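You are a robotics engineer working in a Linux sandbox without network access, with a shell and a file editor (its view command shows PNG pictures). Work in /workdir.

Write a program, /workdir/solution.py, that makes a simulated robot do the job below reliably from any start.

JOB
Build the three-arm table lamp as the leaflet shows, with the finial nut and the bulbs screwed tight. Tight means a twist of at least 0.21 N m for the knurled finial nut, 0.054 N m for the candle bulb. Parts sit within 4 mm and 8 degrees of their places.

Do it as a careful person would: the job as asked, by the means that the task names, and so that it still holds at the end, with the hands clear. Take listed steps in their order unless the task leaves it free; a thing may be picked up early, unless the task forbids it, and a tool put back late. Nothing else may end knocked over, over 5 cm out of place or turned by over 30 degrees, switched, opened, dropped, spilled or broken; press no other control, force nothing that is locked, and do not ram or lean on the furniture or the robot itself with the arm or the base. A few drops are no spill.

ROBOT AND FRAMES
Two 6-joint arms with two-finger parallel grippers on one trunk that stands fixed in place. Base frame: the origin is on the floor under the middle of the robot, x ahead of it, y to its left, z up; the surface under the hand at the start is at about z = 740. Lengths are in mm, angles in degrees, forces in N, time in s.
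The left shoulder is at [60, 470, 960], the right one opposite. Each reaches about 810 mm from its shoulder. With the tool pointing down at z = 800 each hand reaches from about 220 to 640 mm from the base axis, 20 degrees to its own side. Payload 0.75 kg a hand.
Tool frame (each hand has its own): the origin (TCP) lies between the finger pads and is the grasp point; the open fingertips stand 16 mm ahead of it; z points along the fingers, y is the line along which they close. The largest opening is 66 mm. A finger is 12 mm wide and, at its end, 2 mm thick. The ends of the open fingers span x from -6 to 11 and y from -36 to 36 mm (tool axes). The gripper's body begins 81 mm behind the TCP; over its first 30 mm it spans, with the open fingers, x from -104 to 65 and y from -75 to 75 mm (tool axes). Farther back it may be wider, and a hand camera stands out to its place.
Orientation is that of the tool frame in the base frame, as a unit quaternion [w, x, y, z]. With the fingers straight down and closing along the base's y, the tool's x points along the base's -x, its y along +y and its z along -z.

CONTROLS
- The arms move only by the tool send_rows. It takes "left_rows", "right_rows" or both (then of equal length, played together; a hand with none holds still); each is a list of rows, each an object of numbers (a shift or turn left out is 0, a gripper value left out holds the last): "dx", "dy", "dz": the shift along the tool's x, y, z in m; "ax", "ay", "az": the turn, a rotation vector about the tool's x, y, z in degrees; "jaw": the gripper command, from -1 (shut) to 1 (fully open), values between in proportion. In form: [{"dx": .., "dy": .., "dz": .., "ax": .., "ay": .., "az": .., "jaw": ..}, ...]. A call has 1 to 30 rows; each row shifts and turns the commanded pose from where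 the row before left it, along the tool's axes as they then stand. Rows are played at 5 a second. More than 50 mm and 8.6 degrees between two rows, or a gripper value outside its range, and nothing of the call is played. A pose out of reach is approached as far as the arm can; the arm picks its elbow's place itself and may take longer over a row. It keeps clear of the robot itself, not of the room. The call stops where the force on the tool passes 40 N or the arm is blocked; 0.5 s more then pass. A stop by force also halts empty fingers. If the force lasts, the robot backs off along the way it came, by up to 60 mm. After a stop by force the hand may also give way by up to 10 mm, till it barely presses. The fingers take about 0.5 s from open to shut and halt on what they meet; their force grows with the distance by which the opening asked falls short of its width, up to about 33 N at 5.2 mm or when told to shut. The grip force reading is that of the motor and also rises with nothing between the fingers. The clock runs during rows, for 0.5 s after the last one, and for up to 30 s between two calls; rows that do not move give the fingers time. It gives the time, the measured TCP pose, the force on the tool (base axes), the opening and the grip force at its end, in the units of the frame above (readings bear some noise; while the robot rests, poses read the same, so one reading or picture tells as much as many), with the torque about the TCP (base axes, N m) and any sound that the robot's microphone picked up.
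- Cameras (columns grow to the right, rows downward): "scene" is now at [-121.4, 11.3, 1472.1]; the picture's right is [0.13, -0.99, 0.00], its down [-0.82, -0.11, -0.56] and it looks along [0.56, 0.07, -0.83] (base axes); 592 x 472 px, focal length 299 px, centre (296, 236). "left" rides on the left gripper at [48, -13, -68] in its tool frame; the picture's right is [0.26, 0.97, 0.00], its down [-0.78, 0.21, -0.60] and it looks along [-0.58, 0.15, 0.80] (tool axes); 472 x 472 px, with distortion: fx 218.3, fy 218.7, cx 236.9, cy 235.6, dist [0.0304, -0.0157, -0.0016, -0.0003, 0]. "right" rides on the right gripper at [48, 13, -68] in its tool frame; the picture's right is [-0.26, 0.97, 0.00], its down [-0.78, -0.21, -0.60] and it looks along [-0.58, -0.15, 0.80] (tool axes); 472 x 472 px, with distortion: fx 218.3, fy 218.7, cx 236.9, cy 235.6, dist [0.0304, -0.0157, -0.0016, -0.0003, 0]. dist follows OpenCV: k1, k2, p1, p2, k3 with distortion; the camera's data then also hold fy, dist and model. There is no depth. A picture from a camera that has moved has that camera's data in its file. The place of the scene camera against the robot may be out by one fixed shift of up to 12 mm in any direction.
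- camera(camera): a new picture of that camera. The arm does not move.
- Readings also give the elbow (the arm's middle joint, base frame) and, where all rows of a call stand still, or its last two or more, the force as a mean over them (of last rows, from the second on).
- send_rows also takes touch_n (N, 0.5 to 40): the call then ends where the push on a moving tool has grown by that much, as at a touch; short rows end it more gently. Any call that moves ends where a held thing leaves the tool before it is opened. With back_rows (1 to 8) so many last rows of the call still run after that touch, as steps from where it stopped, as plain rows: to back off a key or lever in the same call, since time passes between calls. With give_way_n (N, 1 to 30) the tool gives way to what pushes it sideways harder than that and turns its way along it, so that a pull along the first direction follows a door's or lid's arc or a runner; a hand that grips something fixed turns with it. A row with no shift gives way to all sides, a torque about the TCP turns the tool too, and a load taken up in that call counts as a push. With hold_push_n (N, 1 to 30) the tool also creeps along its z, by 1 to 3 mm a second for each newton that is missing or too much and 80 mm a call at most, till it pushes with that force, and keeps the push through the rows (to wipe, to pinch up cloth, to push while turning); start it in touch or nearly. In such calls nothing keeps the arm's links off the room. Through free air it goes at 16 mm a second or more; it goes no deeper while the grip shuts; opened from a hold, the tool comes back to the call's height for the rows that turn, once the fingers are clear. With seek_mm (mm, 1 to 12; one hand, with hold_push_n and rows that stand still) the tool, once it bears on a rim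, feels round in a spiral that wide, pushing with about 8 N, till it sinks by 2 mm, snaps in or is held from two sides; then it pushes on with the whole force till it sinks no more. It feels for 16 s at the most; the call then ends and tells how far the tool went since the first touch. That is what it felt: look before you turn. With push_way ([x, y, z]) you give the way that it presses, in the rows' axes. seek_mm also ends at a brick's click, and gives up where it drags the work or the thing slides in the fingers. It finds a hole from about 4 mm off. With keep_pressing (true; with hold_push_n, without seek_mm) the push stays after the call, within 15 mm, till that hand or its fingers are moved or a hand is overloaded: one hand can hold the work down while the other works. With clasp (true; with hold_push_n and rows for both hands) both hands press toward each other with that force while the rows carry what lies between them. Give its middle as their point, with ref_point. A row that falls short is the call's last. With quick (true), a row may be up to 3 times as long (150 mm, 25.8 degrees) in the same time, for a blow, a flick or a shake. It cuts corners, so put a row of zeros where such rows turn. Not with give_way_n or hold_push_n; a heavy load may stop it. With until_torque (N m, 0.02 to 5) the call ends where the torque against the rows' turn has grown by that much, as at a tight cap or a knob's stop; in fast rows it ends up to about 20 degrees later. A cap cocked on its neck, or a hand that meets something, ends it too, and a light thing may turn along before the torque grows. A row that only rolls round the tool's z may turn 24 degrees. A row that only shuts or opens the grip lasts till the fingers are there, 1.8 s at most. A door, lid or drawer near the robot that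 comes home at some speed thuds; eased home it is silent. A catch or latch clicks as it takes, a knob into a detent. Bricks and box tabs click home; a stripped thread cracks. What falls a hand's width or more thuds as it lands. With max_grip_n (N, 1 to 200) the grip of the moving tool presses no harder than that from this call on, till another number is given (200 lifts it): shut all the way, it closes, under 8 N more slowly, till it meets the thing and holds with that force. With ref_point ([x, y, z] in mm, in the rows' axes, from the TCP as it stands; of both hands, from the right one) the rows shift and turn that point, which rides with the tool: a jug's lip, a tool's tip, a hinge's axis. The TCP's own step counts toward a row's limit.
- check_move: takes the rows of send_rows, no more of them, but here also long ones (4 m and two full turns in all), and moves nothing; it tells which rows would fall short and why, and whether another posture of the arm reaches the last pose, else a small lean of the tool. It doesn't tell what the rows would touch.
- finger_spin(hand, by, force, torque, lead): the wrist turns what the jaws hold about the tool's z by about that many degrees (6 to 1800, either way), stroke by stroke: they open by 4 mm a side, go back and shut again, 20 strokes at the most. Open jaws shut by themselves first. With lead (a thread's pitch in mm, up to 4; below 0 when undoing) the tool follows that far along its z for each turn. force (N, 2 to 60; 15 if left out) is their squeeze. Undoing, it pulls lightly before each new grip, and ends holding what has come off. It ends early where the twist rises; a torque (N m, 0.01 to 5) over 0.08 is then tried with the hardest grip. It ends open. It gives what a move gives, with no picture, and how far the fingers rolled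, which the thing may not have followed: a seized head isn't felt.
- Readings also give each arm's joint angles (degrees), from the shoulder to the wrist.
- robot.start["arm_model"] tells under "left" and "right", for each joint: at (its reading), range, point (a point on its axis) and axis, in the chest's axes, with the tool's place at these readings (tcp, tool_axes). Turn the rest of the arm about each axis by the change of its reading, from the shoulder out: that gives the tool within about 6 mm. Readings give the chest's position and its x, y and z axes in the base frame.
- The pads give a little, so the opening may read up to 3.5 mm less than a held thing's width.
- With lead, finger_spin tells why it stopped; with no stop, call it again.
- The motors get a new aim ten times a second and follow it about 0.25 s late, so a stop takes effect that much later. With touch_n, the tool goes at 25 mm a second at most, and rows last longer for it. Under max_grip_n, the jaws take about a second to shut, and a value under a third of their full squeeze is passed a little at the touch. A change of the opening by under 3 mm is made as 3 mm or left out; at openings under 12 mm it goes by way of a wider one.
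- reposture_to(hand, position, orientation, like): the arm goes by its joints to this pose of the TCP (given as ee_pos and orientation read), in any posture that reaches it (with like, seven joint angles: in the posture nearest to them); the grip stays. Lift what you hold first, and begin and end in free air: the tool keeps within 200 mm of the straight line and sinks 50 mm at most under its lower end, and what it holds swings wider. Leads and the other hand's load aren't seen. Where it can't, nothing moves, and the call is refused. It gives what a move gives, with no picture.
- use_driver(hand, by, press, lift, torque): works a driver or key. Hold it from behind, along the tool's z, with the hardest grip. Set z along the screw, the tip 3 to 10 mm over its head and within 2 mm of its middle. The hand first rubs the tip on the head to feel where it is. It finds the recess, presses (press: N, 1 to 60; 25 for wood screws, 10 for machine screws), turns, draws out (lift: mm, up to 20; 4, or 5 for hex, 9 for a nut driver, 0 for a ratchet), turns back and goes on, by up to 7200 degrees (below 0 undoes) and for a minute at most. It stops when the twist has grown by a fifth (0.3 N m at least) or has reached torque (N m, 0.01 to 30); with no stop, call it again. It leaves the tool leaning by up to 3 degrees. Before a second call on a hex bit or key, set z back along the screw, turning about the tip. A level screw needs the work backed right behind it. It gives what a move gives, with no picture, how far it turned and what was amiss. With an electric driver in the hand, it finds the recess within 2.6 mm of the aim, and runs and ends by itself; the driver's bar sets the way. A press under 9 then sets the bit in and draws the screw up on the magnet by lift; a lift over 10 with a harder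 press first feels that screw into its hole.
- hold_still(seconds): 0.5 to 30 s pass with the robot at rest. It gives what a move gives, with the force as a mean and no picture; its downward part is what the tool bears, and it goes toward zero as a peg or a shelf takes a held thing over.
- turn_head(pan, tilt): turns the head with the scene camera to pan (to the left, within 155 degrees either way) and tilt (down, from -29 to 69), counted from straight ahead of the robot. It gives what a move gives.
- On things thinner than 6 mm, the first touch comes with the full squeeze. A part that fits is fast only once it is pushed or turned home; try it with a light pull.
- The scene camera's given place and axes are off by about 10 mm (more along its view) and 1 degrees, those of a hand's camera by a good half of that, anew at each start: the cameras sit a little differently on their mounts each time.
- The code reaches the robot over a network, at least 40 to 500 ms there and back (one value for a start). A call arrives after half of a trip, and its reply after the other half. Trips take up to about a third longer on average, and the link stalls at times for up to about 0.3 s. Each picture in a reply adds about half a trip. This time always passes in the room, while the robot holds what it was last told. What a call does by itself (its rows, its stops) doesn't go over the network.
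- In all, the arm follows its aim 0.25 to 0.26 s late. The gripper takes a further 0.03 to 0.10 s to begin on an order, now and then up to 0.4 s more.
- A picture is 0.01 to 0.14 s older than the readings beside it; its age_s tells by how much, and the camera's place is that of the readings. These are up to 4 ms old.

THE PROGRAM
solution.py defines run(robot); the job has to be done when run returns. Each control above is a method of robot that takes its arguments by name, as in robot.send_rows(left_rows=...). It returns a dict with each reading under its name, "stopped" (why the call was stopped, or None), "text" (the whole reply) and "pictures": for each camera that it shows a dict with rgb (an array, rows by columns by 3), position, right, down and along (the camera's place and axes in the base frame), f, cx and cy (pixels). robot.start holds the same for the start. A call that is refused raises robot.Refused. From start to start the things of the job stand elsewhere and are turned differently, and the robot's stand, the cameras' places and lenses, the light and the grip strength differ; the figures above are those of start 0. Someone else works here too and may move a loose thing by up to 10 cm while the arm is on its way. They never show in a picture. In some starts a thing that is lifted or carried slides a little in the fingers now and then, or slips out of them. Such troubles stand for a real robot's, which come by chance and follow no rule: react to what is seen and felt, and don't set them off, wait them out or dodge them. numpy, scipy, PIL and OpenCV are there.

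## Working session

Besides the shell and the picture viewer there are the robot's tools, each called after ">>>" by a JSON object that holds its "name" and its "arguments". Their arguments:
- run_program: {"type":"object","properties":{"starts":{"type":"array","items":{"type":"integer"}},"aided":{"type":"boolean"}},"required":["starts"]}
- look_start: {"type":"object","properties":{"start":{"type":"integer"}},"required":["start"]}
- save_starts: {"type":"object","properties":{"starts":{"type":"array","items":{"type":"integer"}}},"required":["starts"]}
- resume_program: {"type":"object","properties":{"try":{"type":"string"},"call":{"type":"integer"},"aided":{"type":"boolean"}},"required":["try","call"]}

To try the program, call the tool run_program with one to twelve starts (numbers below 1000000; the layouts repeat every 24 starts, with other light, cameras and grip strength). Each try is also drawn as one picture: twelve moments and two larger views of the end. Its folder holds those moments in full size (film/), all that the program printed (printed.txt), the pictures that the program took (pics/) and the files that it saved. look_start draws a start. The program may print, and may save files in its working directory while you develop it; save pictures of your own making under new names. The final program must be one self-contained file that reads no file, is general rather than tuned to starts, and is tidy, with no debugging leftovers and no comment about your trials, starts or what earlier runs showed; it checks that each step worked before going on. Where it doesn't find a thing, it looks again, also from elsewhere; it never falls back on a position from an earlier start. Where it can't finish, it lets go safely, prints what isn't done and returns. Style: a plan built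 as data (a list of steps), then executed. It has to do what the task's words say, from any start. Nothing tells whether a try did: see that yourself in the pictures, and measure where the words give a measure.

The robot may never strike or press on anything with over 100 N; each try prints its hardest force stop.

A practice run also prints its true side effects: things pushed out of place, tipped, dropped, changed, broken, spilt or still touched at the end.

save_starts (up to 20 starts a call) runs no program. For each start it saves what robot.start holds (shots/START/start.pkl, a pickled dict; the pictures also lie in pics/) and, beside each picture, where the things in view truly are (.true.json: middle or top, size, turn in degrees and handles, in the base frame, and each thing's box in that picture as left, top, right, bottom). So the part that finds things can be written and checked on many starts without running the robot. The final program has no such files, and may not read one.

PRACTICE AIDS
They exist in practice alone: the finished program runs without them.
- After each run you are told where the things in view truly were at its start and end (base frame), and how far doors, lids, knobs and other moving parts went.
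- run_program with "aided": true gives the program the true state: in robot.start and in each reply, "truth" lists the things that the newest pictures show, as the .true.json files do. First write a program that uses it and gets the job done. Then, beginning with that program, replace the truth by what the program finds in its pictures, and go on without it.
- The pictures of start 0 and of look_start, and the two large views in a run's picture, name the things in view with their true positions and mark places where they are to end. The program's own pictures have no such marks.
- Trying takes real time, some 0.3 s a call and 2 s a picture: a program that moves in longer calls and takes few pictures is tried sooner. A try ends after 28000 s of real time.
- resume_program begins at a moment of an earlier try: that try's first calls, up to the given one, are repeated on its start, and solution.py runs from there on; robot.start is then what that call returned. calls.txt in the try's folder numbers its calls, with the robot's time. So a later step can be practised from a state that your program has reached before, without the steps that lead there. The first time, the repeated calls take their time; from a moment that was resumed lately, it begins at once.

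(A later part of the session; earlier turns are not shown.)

>>> {"name": "run_program", "arguments": {"starts": [8,11,12,15,16,17,18,22,27,28], "aided": true}}

```text
start 8: the program ran to its end; ended at 2372 s after 1119 calls; force stops 0; side effects: none; picture: runs/053_start8/film.png
truly, at the start (base frame, mm): lamp foot middle [513.0, 0.0, 829.0], turned -90.0 degrees; brass stem middle [330.0, -194.0, 767.0], turned 7.0 degrees; china bead middle [402.0, 80.0, 764.0], turned 67.0 degrees; lamp hub middle [423.0, 150.0, 762.0], turned -90.0 degrees; hub cover middle [361.0, -2.0, 756.0], turned 135.0 degrees; lamp arm middle [383.0, -212.0, 800.0], turned -90.0 degrees; drip pan middle [393.0, 238.0, 755.0], turned -90.0 degrees; candle sleeve middle [500.0, 110.0, 763.0], turned -39.0 degrees; tulip shade middle [396.0, 416.0, 774.0], turned -102.0 degrees; lamp arm middle [478.0, -212.0, 800.0], turned -90.0 degrees; drip pan middle [488.0, 238.0, 755.0], turned -90.0 degrees; candle sleeve middle [578.0, 105.0, 763.0], turned 71.0 degrees; tulip shade middle [424.0, 321.0, 783.0], turned 174.0 degrees; lamp arm middle [573.0, -212.0, 800.0], turned -90.0 degrees; drip pan middle [591.0, 226.0, 755.0], turned 104.0 degrees; candle sleeve middle [587.0, -118.0, 763.0], turned 154.0 degrees
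truly, at the end (base frame, mm): lamp foot middle [379.0, -59.0, 829.0], turned -88.0 degrees; brass stem middle [379.0, -60.0, 803.0], turned 131.0 degrees; china bead middle [379.0, -60.0, 836.0], turned 84.0 degrees; lamp hub middle [379.0, -60.0, 864.0], turned -34.0 degrees; hub cover middle [379.0, -59.0, 892.0], turned 151.0 degrees; lamp arm middle [321.0, -88.0, 883.0], turned -154.0 degrees; drip pan middle [391.0, 39.0, 895.0], turned 55.0 degrees; tulip shade middle [460.0, -121.0, 927.0], turned -20.0 degrees; lamp arm middle [387.0, 4.0, 883.0], turned 82.0 degrees; drip pan middle [460.0, -120.0, 895.0], turned 157.0 degrees; tulip shade middle [288.0, -104.0, 927.0], turned -158.0 degrees; lamp arm middle [431.0, -98.0, 883.0], turned -37.0 degrees; drip pan middle [289.0, -103.0, 895.0], turned 57.0 degrees; tulip shade middle [391.0, 38.0, 927.0], turned 104.0 degrees; knurled finial nut middle [379.0, -59.0, 915.0], turned -72.0 degrees; candle bulb middle [289.0, -104.0, 943.0], turned -74.0 degrees
At mount bead - the bead isn't where it was
At mount bulb 2 - a move was refused: row 27 steps farther than a row can; nothing moved
The lamp is built.

start 11: the program ran to its end; ended at 2509 s after 1166 calls; force stops 0; side effects: none; picture: runs/053_start11/film.png
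truly, at the start (base frame, mm): lamp foot middle [523.0, -2.0, 829.0], turned -91.0 degrees; brass stem middle [448.0, -111.0, 767.0], turned 158.0 degrees; china bead middle [398.0, 82.0, 764.0], turned -89.0 degrees; lamp hub middle [513.0, 148.0, 762.0], turned -32.0 degrees; hub cover middle [383.0, 8.0, 756.0], turned -91.0 degrees; lamp arm middle [390.0, -212.0, 800.0], turned -91.0 degrees; drip pan middle [407.0, 238.0, 755.0], turned -91.0 degrees; candle sleeve middle [371.0, 164.0, 763.0], turned 136.0 degrees; tulip shade middle [433.0, 464.0, 774.0], turned -84.0 degrees; lamp arm middle [485.0, -214.0, 800.0], turned -91.0 degrees; drip pan middle [502.0, 236.0, 755.0], turned -91.0 degrees; candle sleeve middle [423.0, -52.0, 763.0], turned -92.0 degrees; tulip shade middle [503.0, 436.0, 767.0], turned -6.0 degrees; lamp arm middle [580.0, -215.0, 800.0], turned -91.0 degrees; drip pan middle [597.0, 235.0, 755.0], turned -91.0 degrees; candle sleeve middle [617.0, -89.0, 763.0], turned -91.0 degrees
truly, at the end (base frame, mm): lamp foot middle [382.0, -62.0, 829.0], turned -84.0 degrees; brass stem middle [381.0, -62.0, 803.0], turned -147.0 degrees; china bead middle [381.0, -62.0, 836.0], turned -126.0 degrees; lamp hub middle [381.0, -62.0, 864.0], turned -37.0 degrees; hub cover middle [382.0, -63.0, 892.0], turned -110.0 degrees; drip pan middle [289.0, -100.0, 895.0], turned 152.0 degrees; tulip shade middle [289.0, -100.0, 927.0], turned 56.0 degrees; lamp arm middle [393.0, 1.0, 883.0], turned 78.0 degrees; drip pan middle [461.0, -123.0, 895.0], turned 171.0 degrees; tulip shade middle [401.0, 34.0, 926.0], turned 149.0 degrees; lamp arm middle [432.0, -102.0, 883.0], turned -38.0 degrees; drip pan middle [401.0, 35.0, 894.0], turned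 -42.0 degrees; tulip shade middle [461.0, -122.0, 927.0], turned -12.0 degrees; knurled finial nut middle [381.0, -62.0, 915.0], turned 73.0 degrees; candle bulb middle [401.0, 36.0, 943.0], turned 180.0 degrees; candle bulb middle [461.0, -124.0, 943.0], turned -136.0 degrees
The lamp is built.

start 12: the program ran to its end; ended at 2712 s after 1244 calls; force stops 0; side effects: none; picture: runs/053_start12/film.png
truly, at the start (base frame, mm): lamp foot middle [423.0, -97.0, 829.0], turned -90.0 degrees; brass stem middle [368.0, -206.0, 767.0], turned 36.0 degrees; china bead middle [305.0, -19.0, 764.0], turned 91.0 degrees; lamp hub middle [334.0, 53.0, 762.0], turned -90.0 degrees; hub cover middle [285.0, -136.0, 756.0], turned 159.0 degrees; lamp arm middle [292.0, -309.0, 800.0], turned -90.0 degrees; drip pan middle [304.0, 141.0, 755.0], turned -90.0 degrees; candle sleeve middle [399.0, 75.0, 763.0], turned -92.0 degrees; tulip shade middle [307.0, 252.0, 783.0], turned -112.0 degrees; lamp arm middle [387.0, -309.0, 800.0], turned -90.0 degrees; drip pan middle [399.0, 141.0, 755.0], turned -90.0 degrees; candle sleeve middle [518.0, -18.0, 763.0], turned -90.0 degrees; tulip shade middle [444.0, 230.0, 783.0], turned 23.0 degrees; lamp arm middle [482.0, -310.0, 800.0], turned -90.0 degrees; drip pan middle [494.0, 140.0, 755.0], turned -90.0 degrees; candle sleeve middle [464.0, -229.0, 763.0], turned 172.0 degrees
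truly, at the end (base frame, mm): lamp foot middle [329.0, -97.0, 829.0], turned -108.0 degrees; brass stem middle [329.0, -97.0, 803.0], turned -168.0 degrees; china bead middle [329.0, -98.0, 836.0], turned -145.0 degrees; lamp hub middle [329.0, -98.0, 864.0], turned -10.0 degrees; hub cover middle [329.0, -98.0, 892.0], turned -70.0 degrees; lamp arm middle [285.0, -145.0, 883.0], turned -134.0 degrees; drip pan middle [428.0, -116.0, 895.0], turned 7.0 degrees; candle sleeve middle [301.0, -2.0, 907.0], turned 174.0 degrees; tulip shade middle [259.0, -169.0, 927.0], turned 126.0 degrees; lamp arm middle [311.0, -36.0, 883.0], turned 106.0 degrees; drip pan middle [302.0, -2.0, 895.0], turned 52.0 degrees; tulip shade middle [428.0, -116.0, 927.0], turned 49.0 degrees; lamp arm middle [393.0, -110.0, 883.0], turned -11.0 degrees; drip pan middle [260.0, -169.0, 895.0], turned -151.0 degrees; tulip shade middle [302.0, -2.0, 927.0], turned 0.0 degrees; knurled finial nut middle [329.0, -97.0, 915.0], turned -52.0 degrees
At mount stem - the lamp isn't where it was
At mount hub - the right hand was stopped: stopped in row 14 (right hand): the held thing left the tool; the commanded pose is now the measured one
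The lamp is built.

start 15: the program ran to its end; ended at 2582 s after 1217 calls; force stops 0; side effects: none; picture: runs/053_start15/film.png
truly, at the start (base frame, mm): lamp foot middle [513.0, 50.0, 829.0], turned -90.0 degrees; brass stem middle [348.0, 185.0, 767.0], turned -64.0 degrees; china bead middle [375.0, 117.0, 764.0], turned 5.0 degrees; lamp hub middle [423.0, 200.0, 762.0], turned -90.0 degrees; hub cover middle [391.0, 43.0, 756.0], turned -144.0 degrees; lamp arm middle [383.0, -162.0, 800.0], turned -90.0 degrees; drip pan middle [393.0, 288.0, 755.0], turned -90.0 degrees; candle sleeve middle [510.0, 150.0, 763.0], turned -80.0 degrees; tulip shade middle [375.0, 467.0, 774.0], turned -156.0 degrees; lamp arm middle [478.0, -162.0, 800.0], turned -90.0 degrees; drip pan middle [488.0, 288.0, 755.0], turned -90.0 degrees; candle sleeve middle [608.0, 130.0, 763.0], turned -90.0 degrees; tulip shade middle [423.0, 365.0, 783.0], turned 157.0 degrees; lamp arm middle [573.0, -162.0, 800.0], turned -90.0 degrees; drip pan middle [583.0, 288.0, 755.0], turned -90.0 degrees; candle sleeve middle [636.0, -192.0, 763.0], turned 19.0 degrees
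truly, at the end (base frame, mm): lamp foot middle [367.0, 47.0, 829.0], turned -92.0 degrees; brass stem middle [368.0, 47.0, 803.0], turned -147.0 degrees; china bead middle [368.0, 48.0, 836.0], turned 72.0 degrees; lamp hub middle [368.0, 47.0, 864.0], turned 162.0 degrees; hub cover middle [367.0, 48.0, 892.0], turned 128.0 degrees; lamp arm middle [306.0, 67.0, 883.0], turned 162.0 degrees; drip pan middle [444.0, 112.0, 895.0], turned -52.0 degrees; tulip shade middle [273.0, 78.0, 927.0], turned 44.0 degrees; lamp arm middle [379.0, -16.0, 883.0], turned -81.0 degrees; drip pan middle [384.0, -51.0, 895.0], turned -140.0 degrees; tulip shade middle [444.0, 111.0, 927.0], turned -99.0 degrees; lamp arm middle [417.0, 89.0, 883.0], turned 39.0 degrees; drip pan middle [272.0, 78.0, 895.0], turned 4.0 degrees; candle sleeve middle [272.0, 79.0, 907.0], turned 102.0 degrees; tulip shade middle [384.0, -50.0, 927.0], turned -57.0 degrees; knurled finial nut middle [367.0, 47.0, 915.0], turned 169.0 degrees
At mount stem - the stem isn't where it was
At mount bead - the bead won't go on
The lamp is built.

start 16: the program ran to its end; ended at 3671 s after 1538 calls; force stops 0; side effects: none; picture: runs/053_start16/film.png
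truly, at the start (base frame, mm): lamp foot middle [513.0, 0.0, 829.0], turned -90.0 degrees; brass stem middle [406.0, -104.0, 767.0], turned -128.0 degrees; china bead middle [377.0, 119.0, 764.0], turned 36.0 degrees; lamp hub middle [457.0, 159.0, 762.0], turned -178.0 degrees; hub cover middle [378.0, 19.0, 756.0], turned -109.0 degrees; lamp arm middle [383.0, -212.0, 800.0], turned -90.0 degrees; drip pan middle [329.0, 268.0, 755.0], turned 35.0 degrees; candle sleeve middle [611.0, 14.0, 763.0], turned -164.0 degrees; tulip shade middle [341.0, 401.0, 774.0], turned 170.0 degrees; lamp arm middle [478.0, -212.0, 800.0], turned -90.0 degrees; drip pan middle [472.0, 238.0, 755.0], turned 93.0 degrees; candle sleeve middle [608.0, 80.0, 763.0], turned -90.0 degrees; tulip shade middle [448.0, 420.0, 774.0], turned -70.0 degrees; lamp arm middle [573.0, -212.0, 800.0], turned -90.0 degrees; drip pan middle [550.0, 240.0, 755.0], turned -104.0 degrees; candle sleeve middle [531.0, -109.0, 763.0], turned 100.0 degrees
truly, at the end (base frame, mm): lamp foot middle [384.0, -59.0, 829.0], turned -91.0 degrees; brass stem middle [384.0, -58.0, 803.0], turned -52.0 degrees; lamp hub middle [384.0, -59.0, 864.0], turned -158.0 degrees; hub cover middle [384.0, -59.0, 892.0], turned 108.0 degrees; lamp arm middle [397.0, 4.0, 883.0], turned 78.0 degrees; drip pan middle [464.0, -120.0, 895.0], turned -54.0 degrees; candle sleeve middle [292.0, -96.0, 907.0], turned 129.0 degrees; tulip shade middle [463.0, -119.0, 931.0], turned 129.0 degrees; lamp arm middle [324.0, -82.0, 883.0], turned -158.0 degrees; drip pan middle [291.0, -96.0, 895.0], turned 65.0 degrees; candle sleeve middle [463.0, -121.0, 907.0], turned -72.0 degrees; tulip shade middle [403.0, 39.0, 927.0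], turned -112.0 degrees; lamp arm middle [435.0, -98.0, 883.0], turned -38.0 degrees; drip pan middle [404.0, 39.0, 895.0], turned 8.0 degrees; tulip shade middle [607.0, 349.0, 783.0], turned -5.0 degrees; knurled finial nut middle [384.0, -59.0, 915.0], turned 85.0 degrees
At mount bead - the bead isn't where it was
At mount bulb 1 - a move was refused: row 3 steps farther than a row can; nothing moved
At mount shade 1 - the left hand can't reach there
At mount shade 1 - the left hand can't reach there
At mount shade 2 - the shade isn't seen on its seat
At mount shade 2 - the shade isn't to be found
At mount shade 2 - the shade isn't to be found
At mount shade 2 - the shade isn't to be found
At mount shade 2 - the shade isn't to be found
At mount shade 2 - the shade isn't to be found

start 17: the program ran to its end; ended at 2751 s after 1168 calls; force stops 0; side effects: none; picture: runs/053_start17/film.png
truly, at the start (base frame, mm): lamp foot middle [528.0, 41.0, 829.0], turned -90.0 degrees; brass stem middle [394.0, -67.0, 767.0], turned -89.0 degrees; china bead middle [423.0, 110.0, 764.0], turned 79.0 degrees; lamp hub middle [437.0, 191.0, 762.0], turned -90.0 degrees; hub cover middle [400.0, 41.0, 756.0], turned 65.0 degrees; lamp arm middle [399.0, -171.0, 800.0], turned -90.0 degrees; drip pan middle [407.0, 279.0, 755.0], turned -90.0 degrees; candle sleeve middle [571.0, 207.0, 763.0], turned 173.0 degrees; tulip shade middle [407.0, 365.0, 783.0], turned -90.0 degrees; lamp arm middle [494.0, -171.0, 800.0], turned -90.0 degrees; drip pan middle [502.0, 279.0, 755.0], turned -90.0 degrees; candle sleeve middle [622.0, 121.0, 763.0], turned -90.0 degrees; tulip shade middle [366.0, 491.0, 774.0], turned -150.0 degrees; lamp arm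 middle [589.0, -171.0, 800.0], turned -90.0 degrees; drip pan middle [597.0, 279.0, 755.0], turned -90.0 degrees; candle sleeve middle [533.0, -74.0, 763.0], turned -46.0 degrees
truly, at the end (base frame, mm): lamp foot middle [390.0, -36.0, 829.0], turned -62.0 degrees; brass stem middle [390.0, -36.0, 803.0], turned -74.0 degrees; lamp hub middle [391.0, -36.0, 864.0], turned -177.0 degrees; hub cover middle [391.0, -36.0, 892.0], turned -3.0 degrees; lamp arm middle [327.0, -41.0, 883.0], turned -175.0 degrees; drip pan middle [437.0, 54.0, 895.0], turned 132.0 degrees; tulip shade middle [445.0, -120.0, 927.0], turned -17.0 degrees; lamp arm middle [425.0, -90.0, 883.0], turned -59.0 degrees; drip pan middle [444.0, -121.0, 895.0], turned 51.0 degrees; candle sleeve middle [292.0, -44.0, 907.0], turned 174.0 degrees; tulip shade middle [438.0, 54.0, 927.0], turned 145.0 degrees; lamp arm middle [420.0, 22.0, 883.0], turned 63.0 degrees; drip pan middle [292.0, -44.0, 895.0], turned 123.0 degrees; tulip shade middle [293.0, -45.0, 927.0], turned 165.0 degrees; knurled finial nut middle [390.0, -36.0, 915.0], turned 88.0 degrees; candle bulb middle [291.0, -44.0, 943.0], turned -83.0 degrees
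The lamp is built.

start 18: the program ran to its end; ended at 1964 s after 912 calls; force stops 0; side effects: none; picture: runs/053_start18/film.png
truly, at the start (base frame, mm): lamp foot middle [456.0, 43.0, 829.0], turned -90.0 degrees; brass stem middle [282.0, -19.0, 767.0], turned -11.0 degrees; china bead middle [316.0, 129.0, 764.0], turned -90.0 degrees; lamp hub middle [384.0, 158.0, 762.0], turned -3.0 degrees; hub cover middle [316.0, 52.0, 756.0], turned -90.0 degrees; lamp arm middle [326.0, -168.0, 800.0], turned -90.0 degrees; drip pan middle [336.0, 282.0, 755.0], turned -90.0 degrees; candle sleeve middle [502.0, 142.0, 763.0], turned -62.0 degrees; tulip shade middle [324.0, 365.0, 783.0], turned 70.0 degrees; lamp arm middle [421.0, -169.0, 800.0], turned -90.0 degrees; drip pan middle [431.0, 282.0, 755.0], turned -90.0 degrees; candle sleeve middle [479.0, 206.0, 763.0], turned -81.0 degrees; tulip shade middle [363.0, 462.0, 774.0], turned -53.0 degrees; lamp arm middle [516.0, -169.0, 800.0], turned -90.0 degrees; drip pan middle [526.0, 281.0, 755.0], turned -90.0 degrees; candle sleeve middle [402.0, -88.0, 763.0], turned -177.0 degrees
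truly, at the end (base frame, mm): lamp foot middle [363.0, 229.0, 808.0], turned 176.0 degrees; brass stem middle [362.0, 205.0, 809.0], turned -12.0 degrees; china bead middle [363.0, 238.0, 806.0], turned 1.0 degrees; lamp hub middle [364.0, 267.0, 805.0], turned 84.0 degrees; hub cover middle [365.0, 298.0, 802.0], turned -8.0 degrees; lamp arm middle [365.0, 290.0, 868.0], turned 87.0 degrees; drip pan middle [344.0, 275.0, 755.0], turned -95.0 degrees; candle sleeve middle [502.0, 142.0, 763.0], turned -62.0 degrees; tulip shade middle [326.0, 370.0, 783.0], turned 71.0 degrees; lamp arm middle [422.0, 285.0, 778.0], turned -1.0 degrees; drip pan middle [412.0, 289.0, 755.0], turned -79.0 degrees; candle sleeve middle [494.0, 195.0, 763.0], turned -84.0 degrees; tulip shade middle [363.0, 462.0, 774.0], turned -53.0 degrees; lamp arm middle [306.0, 287.0, 778.0], turned 180.0 degrees; drip pan middle [526.0, 281.0, 755.0], turned -90.0 degrees; candle sleeve middle [445.0, -59.0, 763.0], turned 160.0 degrees
At mount stem - the lamp isn't where it was
At mount bead - the left hand was stopped: stopped in row 13 (left hand): the held thing left the tool; the commanded pose is now the measured one
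At mount nut - the left hand was stopped: stopped in row 5 (left hand): the held thing left the tool; the commanded pose is now the measured one
At mount nut - the left hand can't reach there
At mount nut - the nut isn't to be found
At mount nut - the nut isn't to be found
At mount nut - the nut isn't to be found
At mount nut - the nut isn't to be found
Not done: mount nut; tighten nut; mount pan 1; mount pan 2; mount pan 3; mount sleeve 1; mount sleeve 2; mount sleeve 3; mount bulb 1; tighten bulb; mount bulb 2; tighten bulb; mount bulb 3; tighten bulb; mount shade 1; mount shade 2; mount shade 3; finish
At give_up - the nut isn't to be found
At give_up - the nut isn't to be found

start 22: the program ran to its end; ended at 2571 s after 1102 calls; force stops 0; side effects: none; picture: runs/053_start22/film.png
truly, at the start (base frame, mm): lamp foot middle [471.0, -55.0, 829.0], turned -91.0 degrees; brass stem middle [423.0, -170.0, 767.0], turned 74.0 degrees; china bead middle [333.0, 33.0, 764.0], turned -91.0 degrees; lamp hub middle [412.0, 75.0, 762.0], turned 48.0 degrees; hub cover middle [350.0, -43.0, 756.0], turned -85.0 degrees; lamp arm middle [337.0, -264.0, 800.0], turned -91.0 degrees; drip pan middle [357.0, 186.0, 755.0], turned -91.0 degrees; candle sleeve middle [489.0, 87.0, 763.0], turned -5.0 degrees; tulip shade middle [361.0, 406.0, 774.0], turned -96.0 degrees; lamp arm middle [432.0, -266.0, 800.0], turned -91.0 degrees; drip pan middle [452.0, 184.0, 755.0], turned -91.0 degrees; candle sleeve middle [560.0, 41.0, 763.0], turned 14.0 degrees; tulip shade middle [641.0, 209.0, 783.0], turned 9.0 degrees; lamp arm middle [527.0, -268.0, 800.0], turned -91.0 degrees; drip pan middle [547.0, 182.0, 755.0], turned -91.0 degrees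; candle sleeve middle [479.0, -232.0, 763.0], turned -109.0 degrees
truly, at the end (base frame, mm): lamp foot middle [341.0, -48.0, 829.0], turned -100.0 degrees; brass stem middle [341.0, -49.0, 803.0], turned -140.0 degrees; lamp hub middle [341.0, -48.0, 864.0], turned 73.0 degrees; hub cover middle [341.0, -48.0, 892.0], turned -129.0 degrees; lamp arm middle [385.0, -95.0, 883.0], turned -47.0 degrees; drip pan middle [378.0, 44.0, 894.0], turned 85.0 degrees; tulip shade middle [410.0, -122.0, 927.0], turned 155.0 degrees; lamp arm middle [278.0, -61.0, 883.0], turned -169.0 degrees; drip pan middle [410.0, -122.0, 895.0], turned -130.0 degrees; tulip shade middle [378.0, 43.0, 926.0], turned 73.0 degrees; lamp arm middle [365.0, 12.0, 883.0], turned 67.0 degrees; drip pan middle [243.0, -67.0, 895.0], turned -93.0 degrees; tulip shade middle [243.0, -68.0, 927.0], turned -120.0 degrees; knurled finial nut middle [341.0, -48.0, 915.0], turned 32.0 degrees; candle bulb middle [378.0, 45.0, 943.0], turned 166.0 degrees; candle bulb middle [243.0, -67.0, 943.0], turned -80.0 degrees
At mount pan 3 - the pan isn't where it was
The lamp is built.

start 27: the program ran to its end; ended at 1463 s after 633 calls; force stops 0; side effects: none; picture: runs/053_start27/film.png
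truly, at the start (base frame, mm): lamp foot middle [534.0, -45.0, 829.0], turned -91.0 degrees; brass stem middle [403.0, -163.0, 767.0], turned -8.0 degrees; china bead middle [396.0, 43.0, 764.0], turned -91.0 degrees; lamp hub middle [447.0, 107.0, 762.0], turned -91.0 degrees; hub cover middle [395.0, -34.0, 756.0], turned -91.0 degrees; lamp arm middle [400.0, -254.0, 800.0], turned -91.0 degrees; drip pan middle [358.0, 185.0, 755.0], turned -66.0 degrees; candle sleeve middle [537.0, 105.0, 763.0], turned -91.0 degrees; tulip shade middle [367.0, 292.0, 783.0], turned 155.0 degrees; lamp arm middle [495.0, -256.0, 800.0], turned -91.0 degrees; drip pan middle [514.0, 194.0, 755.0], turned -91.0 degrees; candle sleeve middle [631.0, 33.0, 763.0], turned -91.0 degrees; tulip shade middle [487.0, 392.0, 767.0], turned -3.0 degrees; lamp arm middle [590.0, -258.0, 800.0], turned -91.0 degrees; drip pan middle [594.0, 190.0, 755.0], turned -99.0 degrees; candle sleeve middle [537.0, -151.0, 763.0], turned -148.0 degrees
truly, at the end (base frame, mm): lamp foot middle [393.0, -116.0, 829.0], turned -114.0 degrees; brass stem middle [393.0, -116.0, 803.0], turned 51.0 degrees; china bead middle [394.0, -116.0, 836.0], turned -111.0 degrees; lamp hub middle [393.0, -116.0, 864.0], turned -137.0 degrees; hub cover middle [393.0, -116.0, 892.0], turned -104.0 degrees; lamp arm middle [379.0, -53.0, 883.0], turned 103.0 degrees; drip pan middle [385.0, 68.0, 755.0], turned -111.0 degrees; candle sleeve middle [538.0, 106.0, 763.0], turned -91.0 degrees; tulip shade middle [367.0, 292.0, 783.0], turned 155.0 degrees; lamp arm middle [454.0, -135.0, 883.0], turned -18.0 degrees; drip pan middle [514.0, 194.0, 755.0], turned -91.0 degrees; candle sleeve middle [631.0,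 34.0, 763.0], turned -91.0 degrees; tulip shade middle [487.0, 392.0, 767.0], turned -3.0 degrees; lamp arm middle [345.0, -159.0, 883.0], turned -137.0 degrees; drip pan middle [594.0, 191.0, 755.0], turned -99.0 degrees; candle sleeve middle [454.0, -241.0, 763.0], turned 61.0 degrees
At mount pan 1 - a move was refused: row 1 steps farther than a row can; nothing moved
At mount pan 1 - a move was refused: row 1 steps farther than a row can; nothing moved
At mount pan 1 - a move was refused: row 1 steps farther than a row can; nothing moved
At mount pan 1 - a move was refused: row 1 steps farther than a row can; nothing moved
At mount pan 1 - a move was refused: row 1 steps farther than a row can; nothing moved
At mount pan 1 - a move was refused: row 1 steps farther than a row can; nothing moved
Not done: mount pan 1; mount pan 2; mount pan 3; mount sleeve 1; mount sleeve 2; mount sleeve 3; mount bulb 1; tighten bulb; mount bulb 2; tighten bulb; mount bulb 3; tighten bulb; mount shade 1; mount shade 2; mount shade 3; finish
At give_up - a move was refused: row 1 steps farther than a row can; nothing moved
At give_up - a move was refused: row 1 steps farther than a row can; nothing moved
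At give_up - a move was refused: row 1 steps farther than a row can; nothing moved
At give_up - a move was refused: row 1 steps farther than a row can; nothing moved

start 28: the program ran to its end; ended at 2246 s after 1067 calls; force stops 0; side effects: none; picture: runs/053_start28/film.png
truly, at the start (base frame, mm): lamp foot middle [463.0, -100.0, 829.0], turned -90.0 degrees; brass stem middle [452.0, -204.0, 767.0], turned 79.0 degrees; china bead middle [471.0, 1.0, 764.0], turned 7.0 degrees; lamp hub middle [326.0, 23.0, 762.0], turned 68.0 degrees; hub cover middle [323.0, -92.0, 756.0], turned -90.0 degrees; lamp arm middle [333.0, -312.0, 800.0], turned -90.0 degrees; drip pan middle [343.0, 138.0, 755.0], turned -90.0 degrees; candle sleeve middle [457.0, 72.0, 763.0], turned -89.0 degrees; tulip shade middle [343.0, 224.0, 783.0], turned -90.0 degrees; lamp arm middle [428.0, -312.0, 800.0], turned -90.0 degrees; drip pan middle [438.0, 138.0, 755.0], turned -90.0 degrees; candle sleeve middle [568.0, -64.0, 763.0], turned -95.0 degrees; tulip shade middle [428.0, 346.0, 774.0], turned -139.0 degrees; lamp arm middle [523.0, -312.0, 800.0], turned -90.0 degrees; drip pan middle [533.0, 138.0, 755.0], turned -90.0 degrees; candle sleeve middle [558.0, -185.0, 763.0], turned -90.0 degrees
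truly, at the end (base frame, mm): lamp foot middle [342.0, -132.0, 829.0], turned -78.0 degrees; brass stem middle [342.0, -132.0, 803.0], turned 63.0 degrees; china bead middle [342.0, -132.0, 836.0], turned -64.0 degrees; lamp hub middle [343.0, -132.0, 864.0], turned -128.0 degrees; hub cover middle [342.0, -132.0, 892.0], turned -118.0 degrees; lamp arm middle [406.0, -144.0, 883.0], turned -12.0 degrees; drip pan middle [440.0, -152.0, 895.0], turned 148.0 degrees; tulip shade middle [440.0, -153.0, 927.0], turned -157.0 degrees; lamp arm middle [322.0, -71.0, 883.0], turned 108.0 degrees; drip pan middle [281.0, -211.0, 895.0], turned -40.0 degrees; tulip shade middle [281.0, -212.0, 927.0], turned 124.0 degrees; lamp arm middle [303.0, -183.0, 883.0], turned -128.0 degrees; drip pan middle [311.0, -37.0, 895.0], turned -170.0 degrees; tulip shade middle [311.0, -37.0, 927.0], turned -124.0 degrees; knurled finial nut middle [342.0, -132.0, 915.0], turned -141.0 degrees; candle bulb middle [441.0, -152.0, 943.0], turned -78.0 degrees
The lamp is built.
```

```bash
cd /workdir/dev; cat d1.txt | cut -c1-60,  2>/dev/null | head -0; grep -c FAIL d1.txt; cut -c1-70 d1.txt; cat tr.sh lg.sh; for s in 8 11 12 15 16 17 18 22 27 28; do echo == $s; grep -n "TROUBLE\|STOPPED\|END\|NOTE" ../runs/053_start$s/log.txt | cut -c1-150 | head -24; done
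```

```text
0
0 [522. -43.] -> [ 386. -116.] cpu 25 sim 2018 pics 277 stem:r45/35 be
3 [537. -41.] -> [386. -50.] cpu 21 sim 2060 pics 277 stem:r45/35 bead
5 [521. -49.] -> [ 386. -122.] cpu 24 sim 2136 pics 293 stem:r45/35 be
6 [512. -58.] -> [ 380. -128.] cpu 42 sim 2134 pics 301 stem:r45/60[11
9 [411.  99.] -> [320.  46.] cpu 16 sim 1964 pics 269 stem:l45/35 bead
10 [515.  52.] -> [374.  40.] cpu 18 sim 1982 pics 273 stem:l45/35 bea
13 [461.  -9.] -> [338. -44.] cpu 25 sim 2057 pics 277 stem:l45/35 bea
14 [492. -88.] -> [374. -50.] cpu 22 sim 1994 pics 269 stem:r45/35 bea
19 [460. -75.] -> [ 356. -128.] cpu 23 sim 1990 pics 269 stem:r45/35 b
20 [497.  75.] -> [374.  40.] cpu 22 sim 2019 pics 273 stem:l45/35 bea
23 [ 480. -103.] -> [ 380. -146.] cpu 28 sim 2158 pics 301 stem:r45/35
25 [ 462. -109.] -> [338. -50.] cpu 38 sim 2029 pics 277 stem:r45/45[7
26 [467. -96.] -> [ 344. -122.] cpu 23 sim 2007 pics 277 stem:r45/38 b
28 [470. -97.] -> [ 344. -122.] cpu 40 sim 1973 pics 269 stem:r45/44[1
31 [460.   1.] -> [338. -32.] cpu 27 sim 2042 pics 277 stem:l45/35 bea
#!/bin/bash
# tr.sh RUN [lines before] [which]
grep -n TROUBLE /workdir/runs/$1/log.txt | cut -d: -f1 | awk -v w=${3:-0} 'w==0||NR==w' | while read l; do echo "-- $1"; sed -n "$((l-${2:-5})),$((l+${4:-0}))p" /workdir/runs/$1/log.txt | sed -E 's/ +/ /g; s/^ //; s/\[ /[/g; s/ [0-9.]+s$//; s/locate_lamp foot/lamp/; s/ true/ T/; s/glide (l|r)[a-z]+/g\1/; s/\.0([] ])/\1/g' | cut -d' ' -f1,3- | cut -c1-140; done
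#!/bin/bash
# lg.sh RUN from to
awk -v a=$2 -v b=$3 '$1>=a && $1<=b' /workdir/runs/$1/log.txt | sed -E 's/ +/ /g; s/\[ /[/g; s/ [0-9.]+s$//; s/locate_lamp foot/lamp/; s/ true/ T/; s/glide (l|r)[a-z]+/g\1/; s/\.0([] ])/\1/g' | cut -d' ' -f2,4- | cut -c1-170
== 8
75:  86    186 TROUBLE the bead isn't where it was
989: 830   1715 TROUBLE a move was refused: row 27 steps farther than a row can; nothing moved
1344:1118   2372 END cpu 147
== 11
1415:1166   2509 END cpu 142
== 12
46:  63    152 TROUBLE the lamp isn't where it was
234: 227    466 STOPPED stopped in row 14 (right hand): the held thing left the tool; the commanded pose is now the measured one
235: 227    466 TROUBLE the right hand was stopped: stopped in row 14 (right hand): the held thing left the tool; the commanded pose is now the measur
1510:1244   2712 END cpu 158
== 15
32:  51    132 TROUBLE the stem isn't where it was
283: 226    439 TROUBLE the bead won't go on
1519:1217   2582 END cpu 132
== 16
79:  86    213 TROUBLE the bead isn't where it was
965: 817   1856 TROUBLE a move was refused: row 3 steps farther than a row can; nothing moved
1314:1101   2657 TROUBLE the left hand can't reach there
1364:1145   2754 TROUBLE the left hand can't reach there
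1478:1234   2944 TROUBLE the shade isn't seen on its seat
1513:1294   3087 TROUBLE the shade isn't to be found
1548:1355   3234 TROUBLE the shade isn't to be found
1583:1415   3379 TROUBLE the shade isn't to be found
1618:1476   3525 TROUBLE the shade isn't to be found
1653:1537   3670 TROUBLE the shade isn't to be found
1655:1537   3670 END cpu 203
== 17
1408:1168   2751 END cpu 150
== 18
46:  63    162 TROUBLE the lamp isn't where it was
123: 129    293 STOPPED stopped in row 13 (left hand): the held thing left the tool; the commanded pose is now the measured one
124: 129    293 TROUBLE the left hand was stopped: stopped in row 13 (left hand): the held thing left the tool; the commanded pose is now the measured
654: 553   1162 STOPPED stopped in row 5 (left hand): the held thing left the tool; the commanded pose is now the measured one
655: 553   1162 TROUBLE the left hand was stopped: stopped in row 5 (left hand): the held thing left the tool; the commanded pose is now the measured 
656: 553   1162 TROUBLE the left hand can't reach there
688: 612   1282 TROUBLE the nut isn't to be found
721: 672   1416 TROUBLE the nut isn't to be found
754: 732   1552 TROUBLE the nut isn't to be found
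787: 792   1688 TROUBLE the nut isn't to be found
821: 852   1826 TROUBLE the nut isn't to be found
854: 912   1963 TROUBLE the nut isn't to be found
856: 912   1963 END cpu 129
== 22
703: 606   1362 TROUBLE the pan isn't where it was
1332:1102   2571 END cpu 136
== 27
691: 620   1444 NOTE right hand out of reach, approached as far as the arm can row 2 (row 2: the arm would meet the robot's body; short by 5.0 mm and 
694: 622   1446 NOTE right hand out of reach, approached as far as the arm can row 5 (row 5: the arm would meet the robot's body; short by 5.0 mm and 
697: 623   1446 TROUBLE a move was refused: row 1 steps farther than a row can; nothing moved
698: 623   1446 TROUBLE a move was refused: row 1 steps farther than a row can; nothing moved
700: 623   1446 TROUBLE a move was refused: row 1 steps farther than a row can; nothing moved
702: 623   1446 TROUBLE a move was refused: row 1 steps farther than a row can; nothing moved
704: 623   1446 TROUBLE a move was refused: row 1 steps farther than a row can; nothing moved
706: 623   1446 TROUBLE a move was refused: row 1 steps farther than a row can; nothing moved
708: 623   1446 TROUBLE a move was refused: row 1 steps farther than a row can; nothing moved
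709: 623   1446 TROUBLE a move was refused: row 1 steps farther than a row can; nothing moved
710: 623   1446 TROUBLE a move was refused: row 1 steps farther than a row can; nothing moved
711: 623   1446 TROUBLE a move was refused: row 1 steps farther than a row can; nothing moved
713: 623   1446 END cpu 94
== 28
1276:1067   2246 END cpu 157
```

View /workdir/runs/053_start18/film.png

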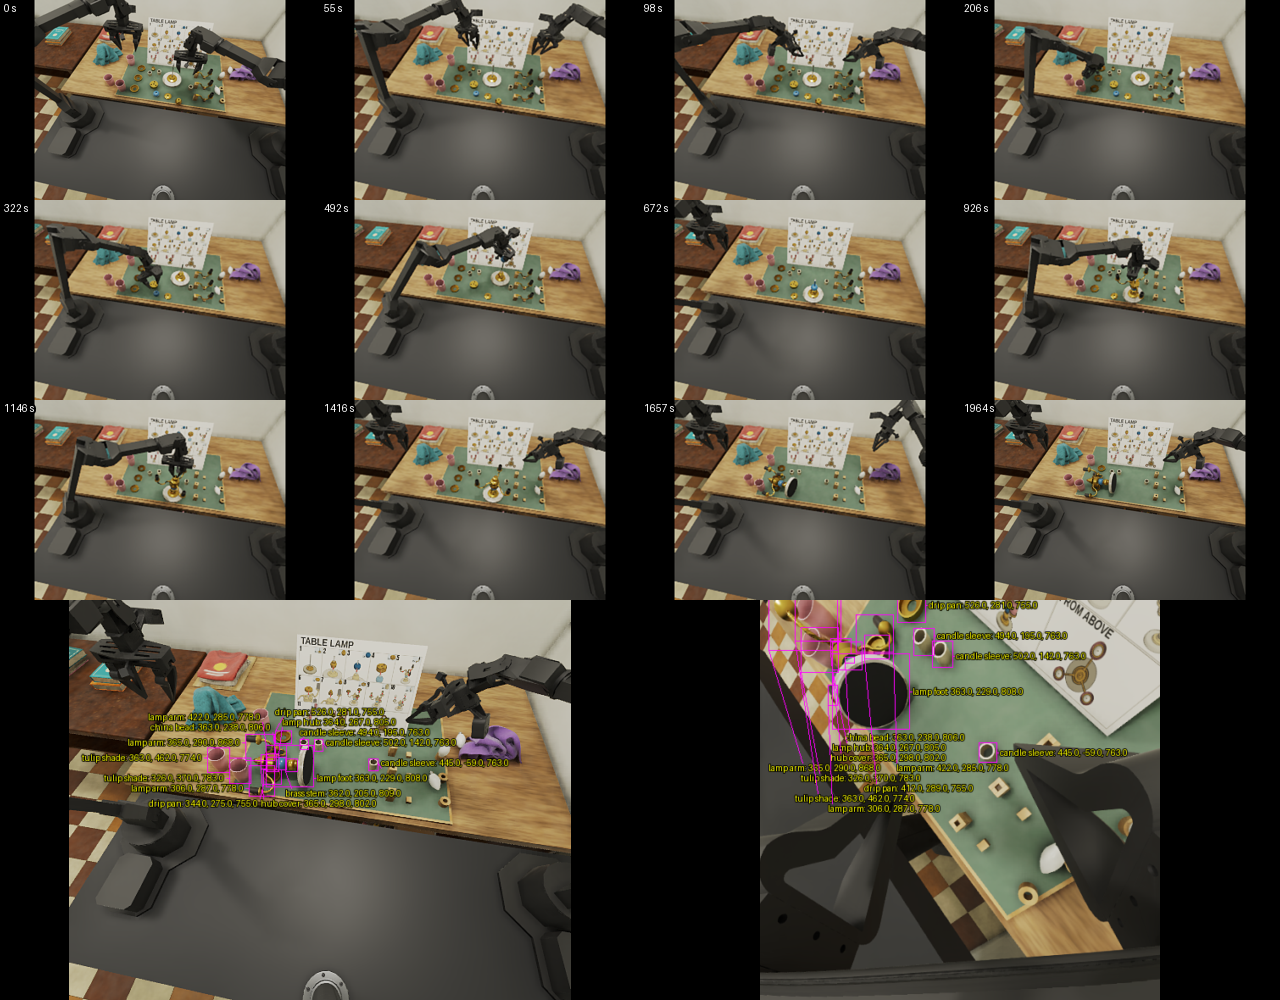

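```bash
cd /workdir/dev; ./lg.sh 053_start18 528 675 | cut -c1-150
```

```text
528 gl [333.4 19 925.7] miss [-1 1.9 -3.9] 0.7 F [-5.5 9.3 -17.2] w 26.7
529 gl [333.5 19.2 934.2] miss [-0.9 2.2 -2] 1 F [-7 9.5 -17.2] w 26.7
531 twirl left 220 q6 133 z 924 twist 0.04 F [3.8 -9.3 -13] w 26.8
532 gl [341 27.5 930] miss [5.5 4.5 -8.3] 1 F [1.2 -2.4 -18.2] w 26.7
533 gl [338.5 25.3 927.2] miss [3.1 2.3 -3.1] 0.7 F [7.9 -11.4 -13.7] w 26.7
534 gl [337.3 23.5 924.7] miss [1.8 0.5 0.4] 0.1 F [6.1 -8.9 -14.5] w 26.7
535 gl [337.1 22.7 924.2] miss [1.6 -0.3 2.7] 0.5 F [4.8 -7.3 1.1] w 26.7
536 gl [337.2 22.7 924.3] miss [1.7 -0.3 5.5] 0.9 F [3.3 -6.5 4.2] w 26.7
536 PECK nut [0 0] [1.9 -0.5 -1] True
539 twirl left -220 q6 -87 z 925.2 twist 0.03 F [1.6 -2.5 -14.8] w 26.7
540 gl [336.4 19.6 929.2] miss [-0.7 0.6 -3.4] 0.4 F [0.9 -1.6 -18.4] w 26.7
541 gl [336.5 19.6 936.5] miss [-0.5 0.7 -2.6] 0.5 F [-0.6 0.1 -19.4] w 26.7
543 twirl left 220 q6 133 z 929.1 twist -0.01 F [10.8 -19.1 -8.9] w 26.7
544 gl [335.3 22.4 929.6] miss [-0.2 -0.9 -8.7] 0.6 F [11.3 -19.1 -15.2] w 26.7
545 gl [335.6 21.4 929] miss [0.1 -1.9 -1.3] 0.3 F [16.5 -28.2 -7.1] w 26.7
546 gl [335.6 21.6 929.1] miss [0.1 -1.7 2.8] 0.7 F [15.7 -26.1 -4.9] w 26.7
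547 gl [335.6 22.1 929.3] miss [0.1 -1.2 5.8] 1 F [1.7 -6 -12.2] w 26.7
548 gl [335.5 21.8 929.1] miss [0 -1.5 8.5] 1.4 F [6.2 -10.9 -6.2] w 26.7
548 PECK nut [0 0.2] [0.2 -1.6 3.9] False
551 twirl left -220 q6 -86 z 941.4 twist 0.08 F [9.9 -14.9 -7.1] w 17.0
552 gl [334.8 19.4 945.6] miss [-1 1.3 -3.3] 0.5 F [5.8 -9.8 -20.7] w 17.0
553 STOPPED stopped in row 5 (left hand): the held thing left the tool; the commanded pose is now the measured one
553 TROUBLE the left hand was stopped: stopped in row 5 (left hand): the held thing left the tool; the commanded pose is now the measured one
553 TROUBLE the left hand can't reach there
553 SEARCH nut [339.2 19.9 988.8]
554 swing left 1 [324.4 9.6 992.5] [71 37 53 -29 93 -76] miss [3.4 0.2 36.2]
556 swing left 1 [295.7 94 958.6] [58 17 87 0 74 0] miss [-0.8 0.1 19.6]
558 swing left 1 [339 150.7 920] [43 10 106 14 54 -52] miss [-0.2 -0.9 9.6]
560 swing left 1 [422.5 165.7 869.8] [27 31 89 34 67 -106] miss [-1.2 -0.6 -1]
562 swing left 1 [435.9 187.6 822.4] [20 40 88 48 71 -123] miss [-0.7 -1 -0.5]
564 swing left 1 [444 444.9 976.5] [17 -5 119 -34 51 -133] miss [-0.7 0.5 -0.5]
566 swing left 1 [518.9 373.1 1002.5] [25 27 69 -32 95 -71] miss [0.2 0.7 -1.4]
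568 swing left 1 [411.5 336.9 998] [36 8 98 -30 85 -69] miss [1.3 1.6 2.7]
570 swing left 1 [519.9 263.3 1009.7] [16 44 34 23 115 -49] miss [1.2 -0.2 -4.7]
572 swing left 1 [375.3 486.7 1015.1] [-25 -5 112 37 85 -5] miss [-5.8 -1.3 -2.2]
574 swing left 1 [455.8 169 1022.8] [30 21 70 18 81 -6] miss [0.5 -2.3 5.8]
576 swing left 1 [263 265.8 1022] [59 -10 112 -20 86 8] miss [-0 -1 2.5]
578 swing left 1 [409.1 172.9 1008.8] [44 13 84 -8 74 25] miss [0.6 2.2 -0.2]
580 swing left 1 [423.4 159.5 987.9] [26 32 65 37 98 27] miss [-0.2 -0.1 -3.8]
582 swing left 1 [515.5 139.9 1007.2] [22 21 88 61 51 77] miss [-0.2 -0.8 -1.7]
584 swing left 1 [508.6 127.7 1005.5] [24 39 51 41 87 99] miss [1.6 0.9 1.1]
586 swing left 1 [425.6 125.6 1009.4] [34 10 96 33 48 138] miss [-0.2 0 2]
588 swing left 1 [304.6 472 1082.3] [-1 -22 109 1 94 0] miss [-1.5 0.6 -0.6]
589 swing right 1 [438.9 -439.9 973.5] [18 -5 119 -35 51 -132] miss [0.5 7.8 0.5]
591 swing right 1 [514.6 -376 998.2] [25 28 69 -32 95 -71] miss [0.6 -0.8 -2.7]
593 swing right 1 [405.2 -339.6 996] [36 8 98 -29 85 -69] miss [0.6 -1.3 4.2]
595 swing right 1 [516.9 -264.3 1014] [16 44 35 23 115 -49] miss [-0.1 1.2 -3.3]
597 swing right 1 [375.7 -485.9 1018] [-25 -4 112 37 85 -5] miss [-4.6 0.9 -3.2]
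599 swing right 1 [453.8 -171.6 1022.8] [30 21 70 18 81 -7] miss [0.6 1.2 5.5]
601 swing right 1 [260.2 -269.6 1020.5] [59 -11 112 -21 86 7] miss [2.5 0.3 5.5]
603 swing right 1 [403.5 -172.7 1002] [44 13 84 -8 74 25] miss [-1.7 0.9 -3.6]
605 swing right 1 [422.5 -160.4 992.8] [26 32 65 37 98 27] miss [-0.7 0.9 -2]
607 swing right 1 [518.4 -145.5 1008.7] [22 22 88 61 51 77] miss [0.9 -0.4 -2.6]
609 swing right 1 [506.2 -127.8 1011] [24 38 51 41 86 99] miss [-1 1.8 3.4]
611 swing right 1 [426.4 -128.8 1007.7] [34 10 96 33 48 137] miss [0.8 -0.3 0.9]
612 TROUBLE the nut isn't to be found
612 SEARCH nut [339.2 19.9 988.8]
613 swing right 1 [302.3 -471.8 1079.7] [-1 -22 108 1 93 -1] miss [0.2 -3.8 -1.6]
614 swing left 1 [335.9 37.6 956.5] [50 18 91 24 51 129] miss [-3.3 -3.3 0.2]
616 swing left 1 [296.6 93.4 939.2] [58 20 87 0 74 0] miss [0.1 -0.6 0.2]
618 swing left 1 [338.4 150.4 910.3] [44 12 106 14 53 -52] miss [-0.8 -1.3 -0.1]
620 swing left 1 [422.2 165.7 869.9] [28 31 89 34 67 -106] miss [-1.5 -0.6 -0.9]
622 swing left 1 [436 186.9 821.6] [20 40 88 48 71 -123] miss [-0.6 -1.8 -1.3]
624 swing left 1 [444.1 444.9 975.3] [17 -5 119 -34 50 -132] miss [-0.5 0.6 -1.7]
626 swing left 1 [518.3 373.9 1004.6] [25 27 69 -32 95 -71] miss [-0.4 1.6 0.6]
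628 swing left 1 [411.7 334.7 997.9] [36 8 98 -29 85 -69] miss [1.4 -0.5 2.6]
630 swing left 1 [517.9 263.4 1011.6] [16 44 36 23 114 -50] miss [-0.8 -0.1 -2.8]
632 swing left 1 [378.4 488.1 1015] [-25 -4 112 37 85 -5] miss [-2.7 0.1 -2.3]
634 swing left 1 [455.8 169.3 1021.8] [30 21 70 18 81 -7] miss [0.5 -1.9 4.8]
636 swing left 1 [262.8 268 1022.1] [59 -11 112 -20 86 7] miss [-0.2 1.2 2.7]
638 swing left 1 [408.8 169.7 1007.8] [44 13 84 -8 74 25] miss [0.4 -1.1 -1.3]
640 swing left 1 [423.3 159.6 989.4] [26 32 65 37 98 27] miss [-0.3 -0.1 -2.3]
642 swing left 1 [515.4 140.6 1004.2] [22 21 88 61 50 77] miss [-0.3 -0.1 -4.6]
644 swing left 1 [508.3 128.5 1006.4] [24 39 51 41 87 99] miss [1.3 1.7 2]
646 swing left 1 [426.2 124.9 1009.5] [34 10 96 33 48 138] miss [0.4 -0.6 2]
648 swing left 1 [305.3 472.7 1082.8] [-1 -23 108 1 93 0] miss [-0.7 1.3 -0.1]
649 swing right 1 [441.1 -437.6 974.8] [18 -5 119 -35 51 -131] miss [2.6 10.2 1.8]
651 swing right 1 [512.7 -376.8 1000.9] [25 27 69 -32 95 -70] miss [-1.4 -1.6 0.1]
653 swing right 1 [406.2 -338.5 993.7] [36 8 98 -29 85 -69] miss [1.6 -0.3 1.9]
655 swing right 1 [516.6 -264.6 1013.9] [16 44 35 23 115 -50] miss [-0.5 0.9 -3.3]
657 swing right 1 [377.5 -486.2 1017.4] [-25 -4 112 38 85 -5] miss [-2.8 0.6 -3.7]
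659 swing right 1 [453.3 -172.2 1025.9] [30 21 70 18 82 -7] miss [0.1 0.6 8.7]
661 swing right 1 [260.3 -269 1019.1] [59 -10 112 -21 86 7] miss [2.5 0.8 4.1]
663 swing right 1 [403.4 -173.3 1003.7] [44 13 84 -8 74 25] miss [-1.8 0.3 -2]
665 swing right 1 [422.5 -160.7 992.8] [26 32 65 37 98 27] miss [-0.8 0.6 -2.1]
667 swing right 1 [517.3 -144.9 1010.2] [22 21 88 61 51 77] miss [-0.2 0.2 -1]
669 swing right 1 [508.1 -129.4 1008.6] [24 39 51 41 87 99] miss [0.9 0.2 1]
671 swing right 1 [426.3 -130 1007] [34 10 96 33 48 137] miss [0.7 -1.5 0.2]
672 TROUBLE the nut isn't to be found
672 SEARCH nut [339.2 19.9 988.8]
673 swing right 1 [302.4 -470.8 1080.2] [-1 -22 108 0 93 -1] miss [0.3 -2.8 -1.1]
674 swing left 1 [333.2 37.6 956] [51 18 91 24 51 130] miss [-6 -3.3 -0.3]
```

```bash
cd /workdir/dev; ./lg.sh 053_start27 606 623 | head -24; grep "NOTE" ../runs/053_start27/log.txt; ./tr.sh 053_start8 6 2; ./tr.sh 053_start16 6 2
```

```text
606 kept pan 0.98 380
606 plan pan held [358.1 186.5 797.1] -> [385 70 749] left lean 0 camera down cost 2 [0 66]
607 swing left 1 [387.4 67.3 798.6] [51 44 73 1 63 -10] miss [0.5 0.6 -1]
608 kept pan 0.90 380
609 gl [387.4 65.9 778.4] miss [0.4 -0.8 0.8] 0.2 F [1.9 -1.6 2.1] w 57.0
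610 gl [387.9 66.1 767.8] miss [0.9 -0.6 3.2] 0.1 F [0.2 1.1 8.9] w 57.0
611 kept pan 0.91 380
612 gl [388.2 65.9 768.3] miss [0 0 0] 0 F [-0.6 -1.3 5.6] w 57.0
614 gl [386 65.4 817.7] miss [-1.8 -0.6 -0.6] 0.4 F [1.2 -0.2 -3.6] w 66.0
615 locate pan [-0.2 0.2 0.5 -0.1 -0.1 -0] sup 0.56/0.56 n259 T [385 68 755] tilt 0 relerr [-1.4 0.2 -0.2]
615 plan pan loose [386.1 69.4 755.2] -> [491.4 -144.4 889.1] right lean 36 camera up cost 26 [66 66]
616 swing left 1 [297.7 471.1 1083] [0 -24 109 1 93 0] miss [-5.1 -1.7 0.5]
618 swing right 3 [331.4 72.1 816.5] [75 56 56 -44 65 -89] miss [-4.9 2.7 -0.1]
619 locate pan [1.1 -0.1 0.7 0 -0.1 -0] sup 0.69/0.69 n259 T [385 68 755] tilt 0 relerr [-0.3 0 0]
620 NOTE right hand out of reach, approached as far as the arm can row 2 (row 2: the arm would meet the robot's body; short by 5 mm and 0 degrees)
620 gr [332 72 815.6] miss [-26.7 2.7 26.6] 1.2 F [-1.8 -7.1 4.7] w 65.8
621 locate pan [0 -0 0.8 0 -0.1 -0] sup 0.69/0.69 n518 T [385 68 755] tilt 0 relerr [-0.3 0 0.1]
622 NOTE right hand out of reach, approached as far as the arm can row 5 (row 5: the arm would meet the robot's body; short by 5 mm and 0 degrees)
622 gr [330.7 76 816.4] miss [-40.1 6.7 43.1] 1.6 F [-2.2 -8.1 4.6] w 65.8
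623 locate pan [0 -0.2 0.6 0 -0.1 -0] sup 0.70/0.71 n775 T [385 68 755] tilt 0 relerr [-0.3 -0.2 0]
623 TROUBLE a move was refused: row 1 steps farther than a row can; nothing moved
623 TROUBLE a move was refused: row 1 steps farther than a row can; nothing moved
623 plan pan loose [387.2 69.1 755.4] -> [491.4 -144.4 889.1] right lean 36 camera down cost 38 [66 66]
623 TROUBLE a move was refused: row 1 steps farther than a row can; nothing moved
 620   1444 NOTE right hand out of reach, approached as far as the arm can row 2 (row 2: the arm would meet the robot's body; short by 5.0 mm and 0.0 degrees)
 622   1446 NOTE right hand out of reach, approached as far as the arm can row 5 (row 5: the arm would meet the robot's body; short by 5.0 mm and 0.0 degrees)
-- 053_start8
827 shut right F [-10.2 0 1.6] w 31.5 13.3
828 note_load bulb [-0.2 0 0.1 0 -0.2 0.1] sup 0.65/0.65 n67
828 kept bulb 0.95 115
829 gr [627.1 -347.5 817] miss [-0.9 -0.8 -3.2] 0.4 F [2.4 1.7 -4.1] w 31.5
830 kept bulb 0.86 115
830 plan bulb held [628.5 -345.4 807.1] -> [466.4 -116.5 918] right lean 68 camera up cost 3 [0 49.5]
830 TROUBLE a move was refused: row 27 steps farther than a row can; nothing moved
-- 053_start16
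813 shut right F [-6.4 -1 3.4] w 31.7 14.2
814 note_load bulb [0.1 -0.2 0.3 -0.1 -0.3 -0.3] sup 0.67/0.67 n77
814 kept bulb 0.96 131
815 gr [649.7 -267.6 820] miss [-0.7 0.5 -2.9] 0.1 F [2.2 1.1 -3.8] w 31.7
816 kept bulb 1.00 131
816 plan bulb held [650.6 -265.9 807.4] -> [401 37.5 918.3] right lean 75 camera up cost 3 [0 49.5]
817 TROUBLE a move was refused: row 3 steps farther than a row can; nothing moved
```

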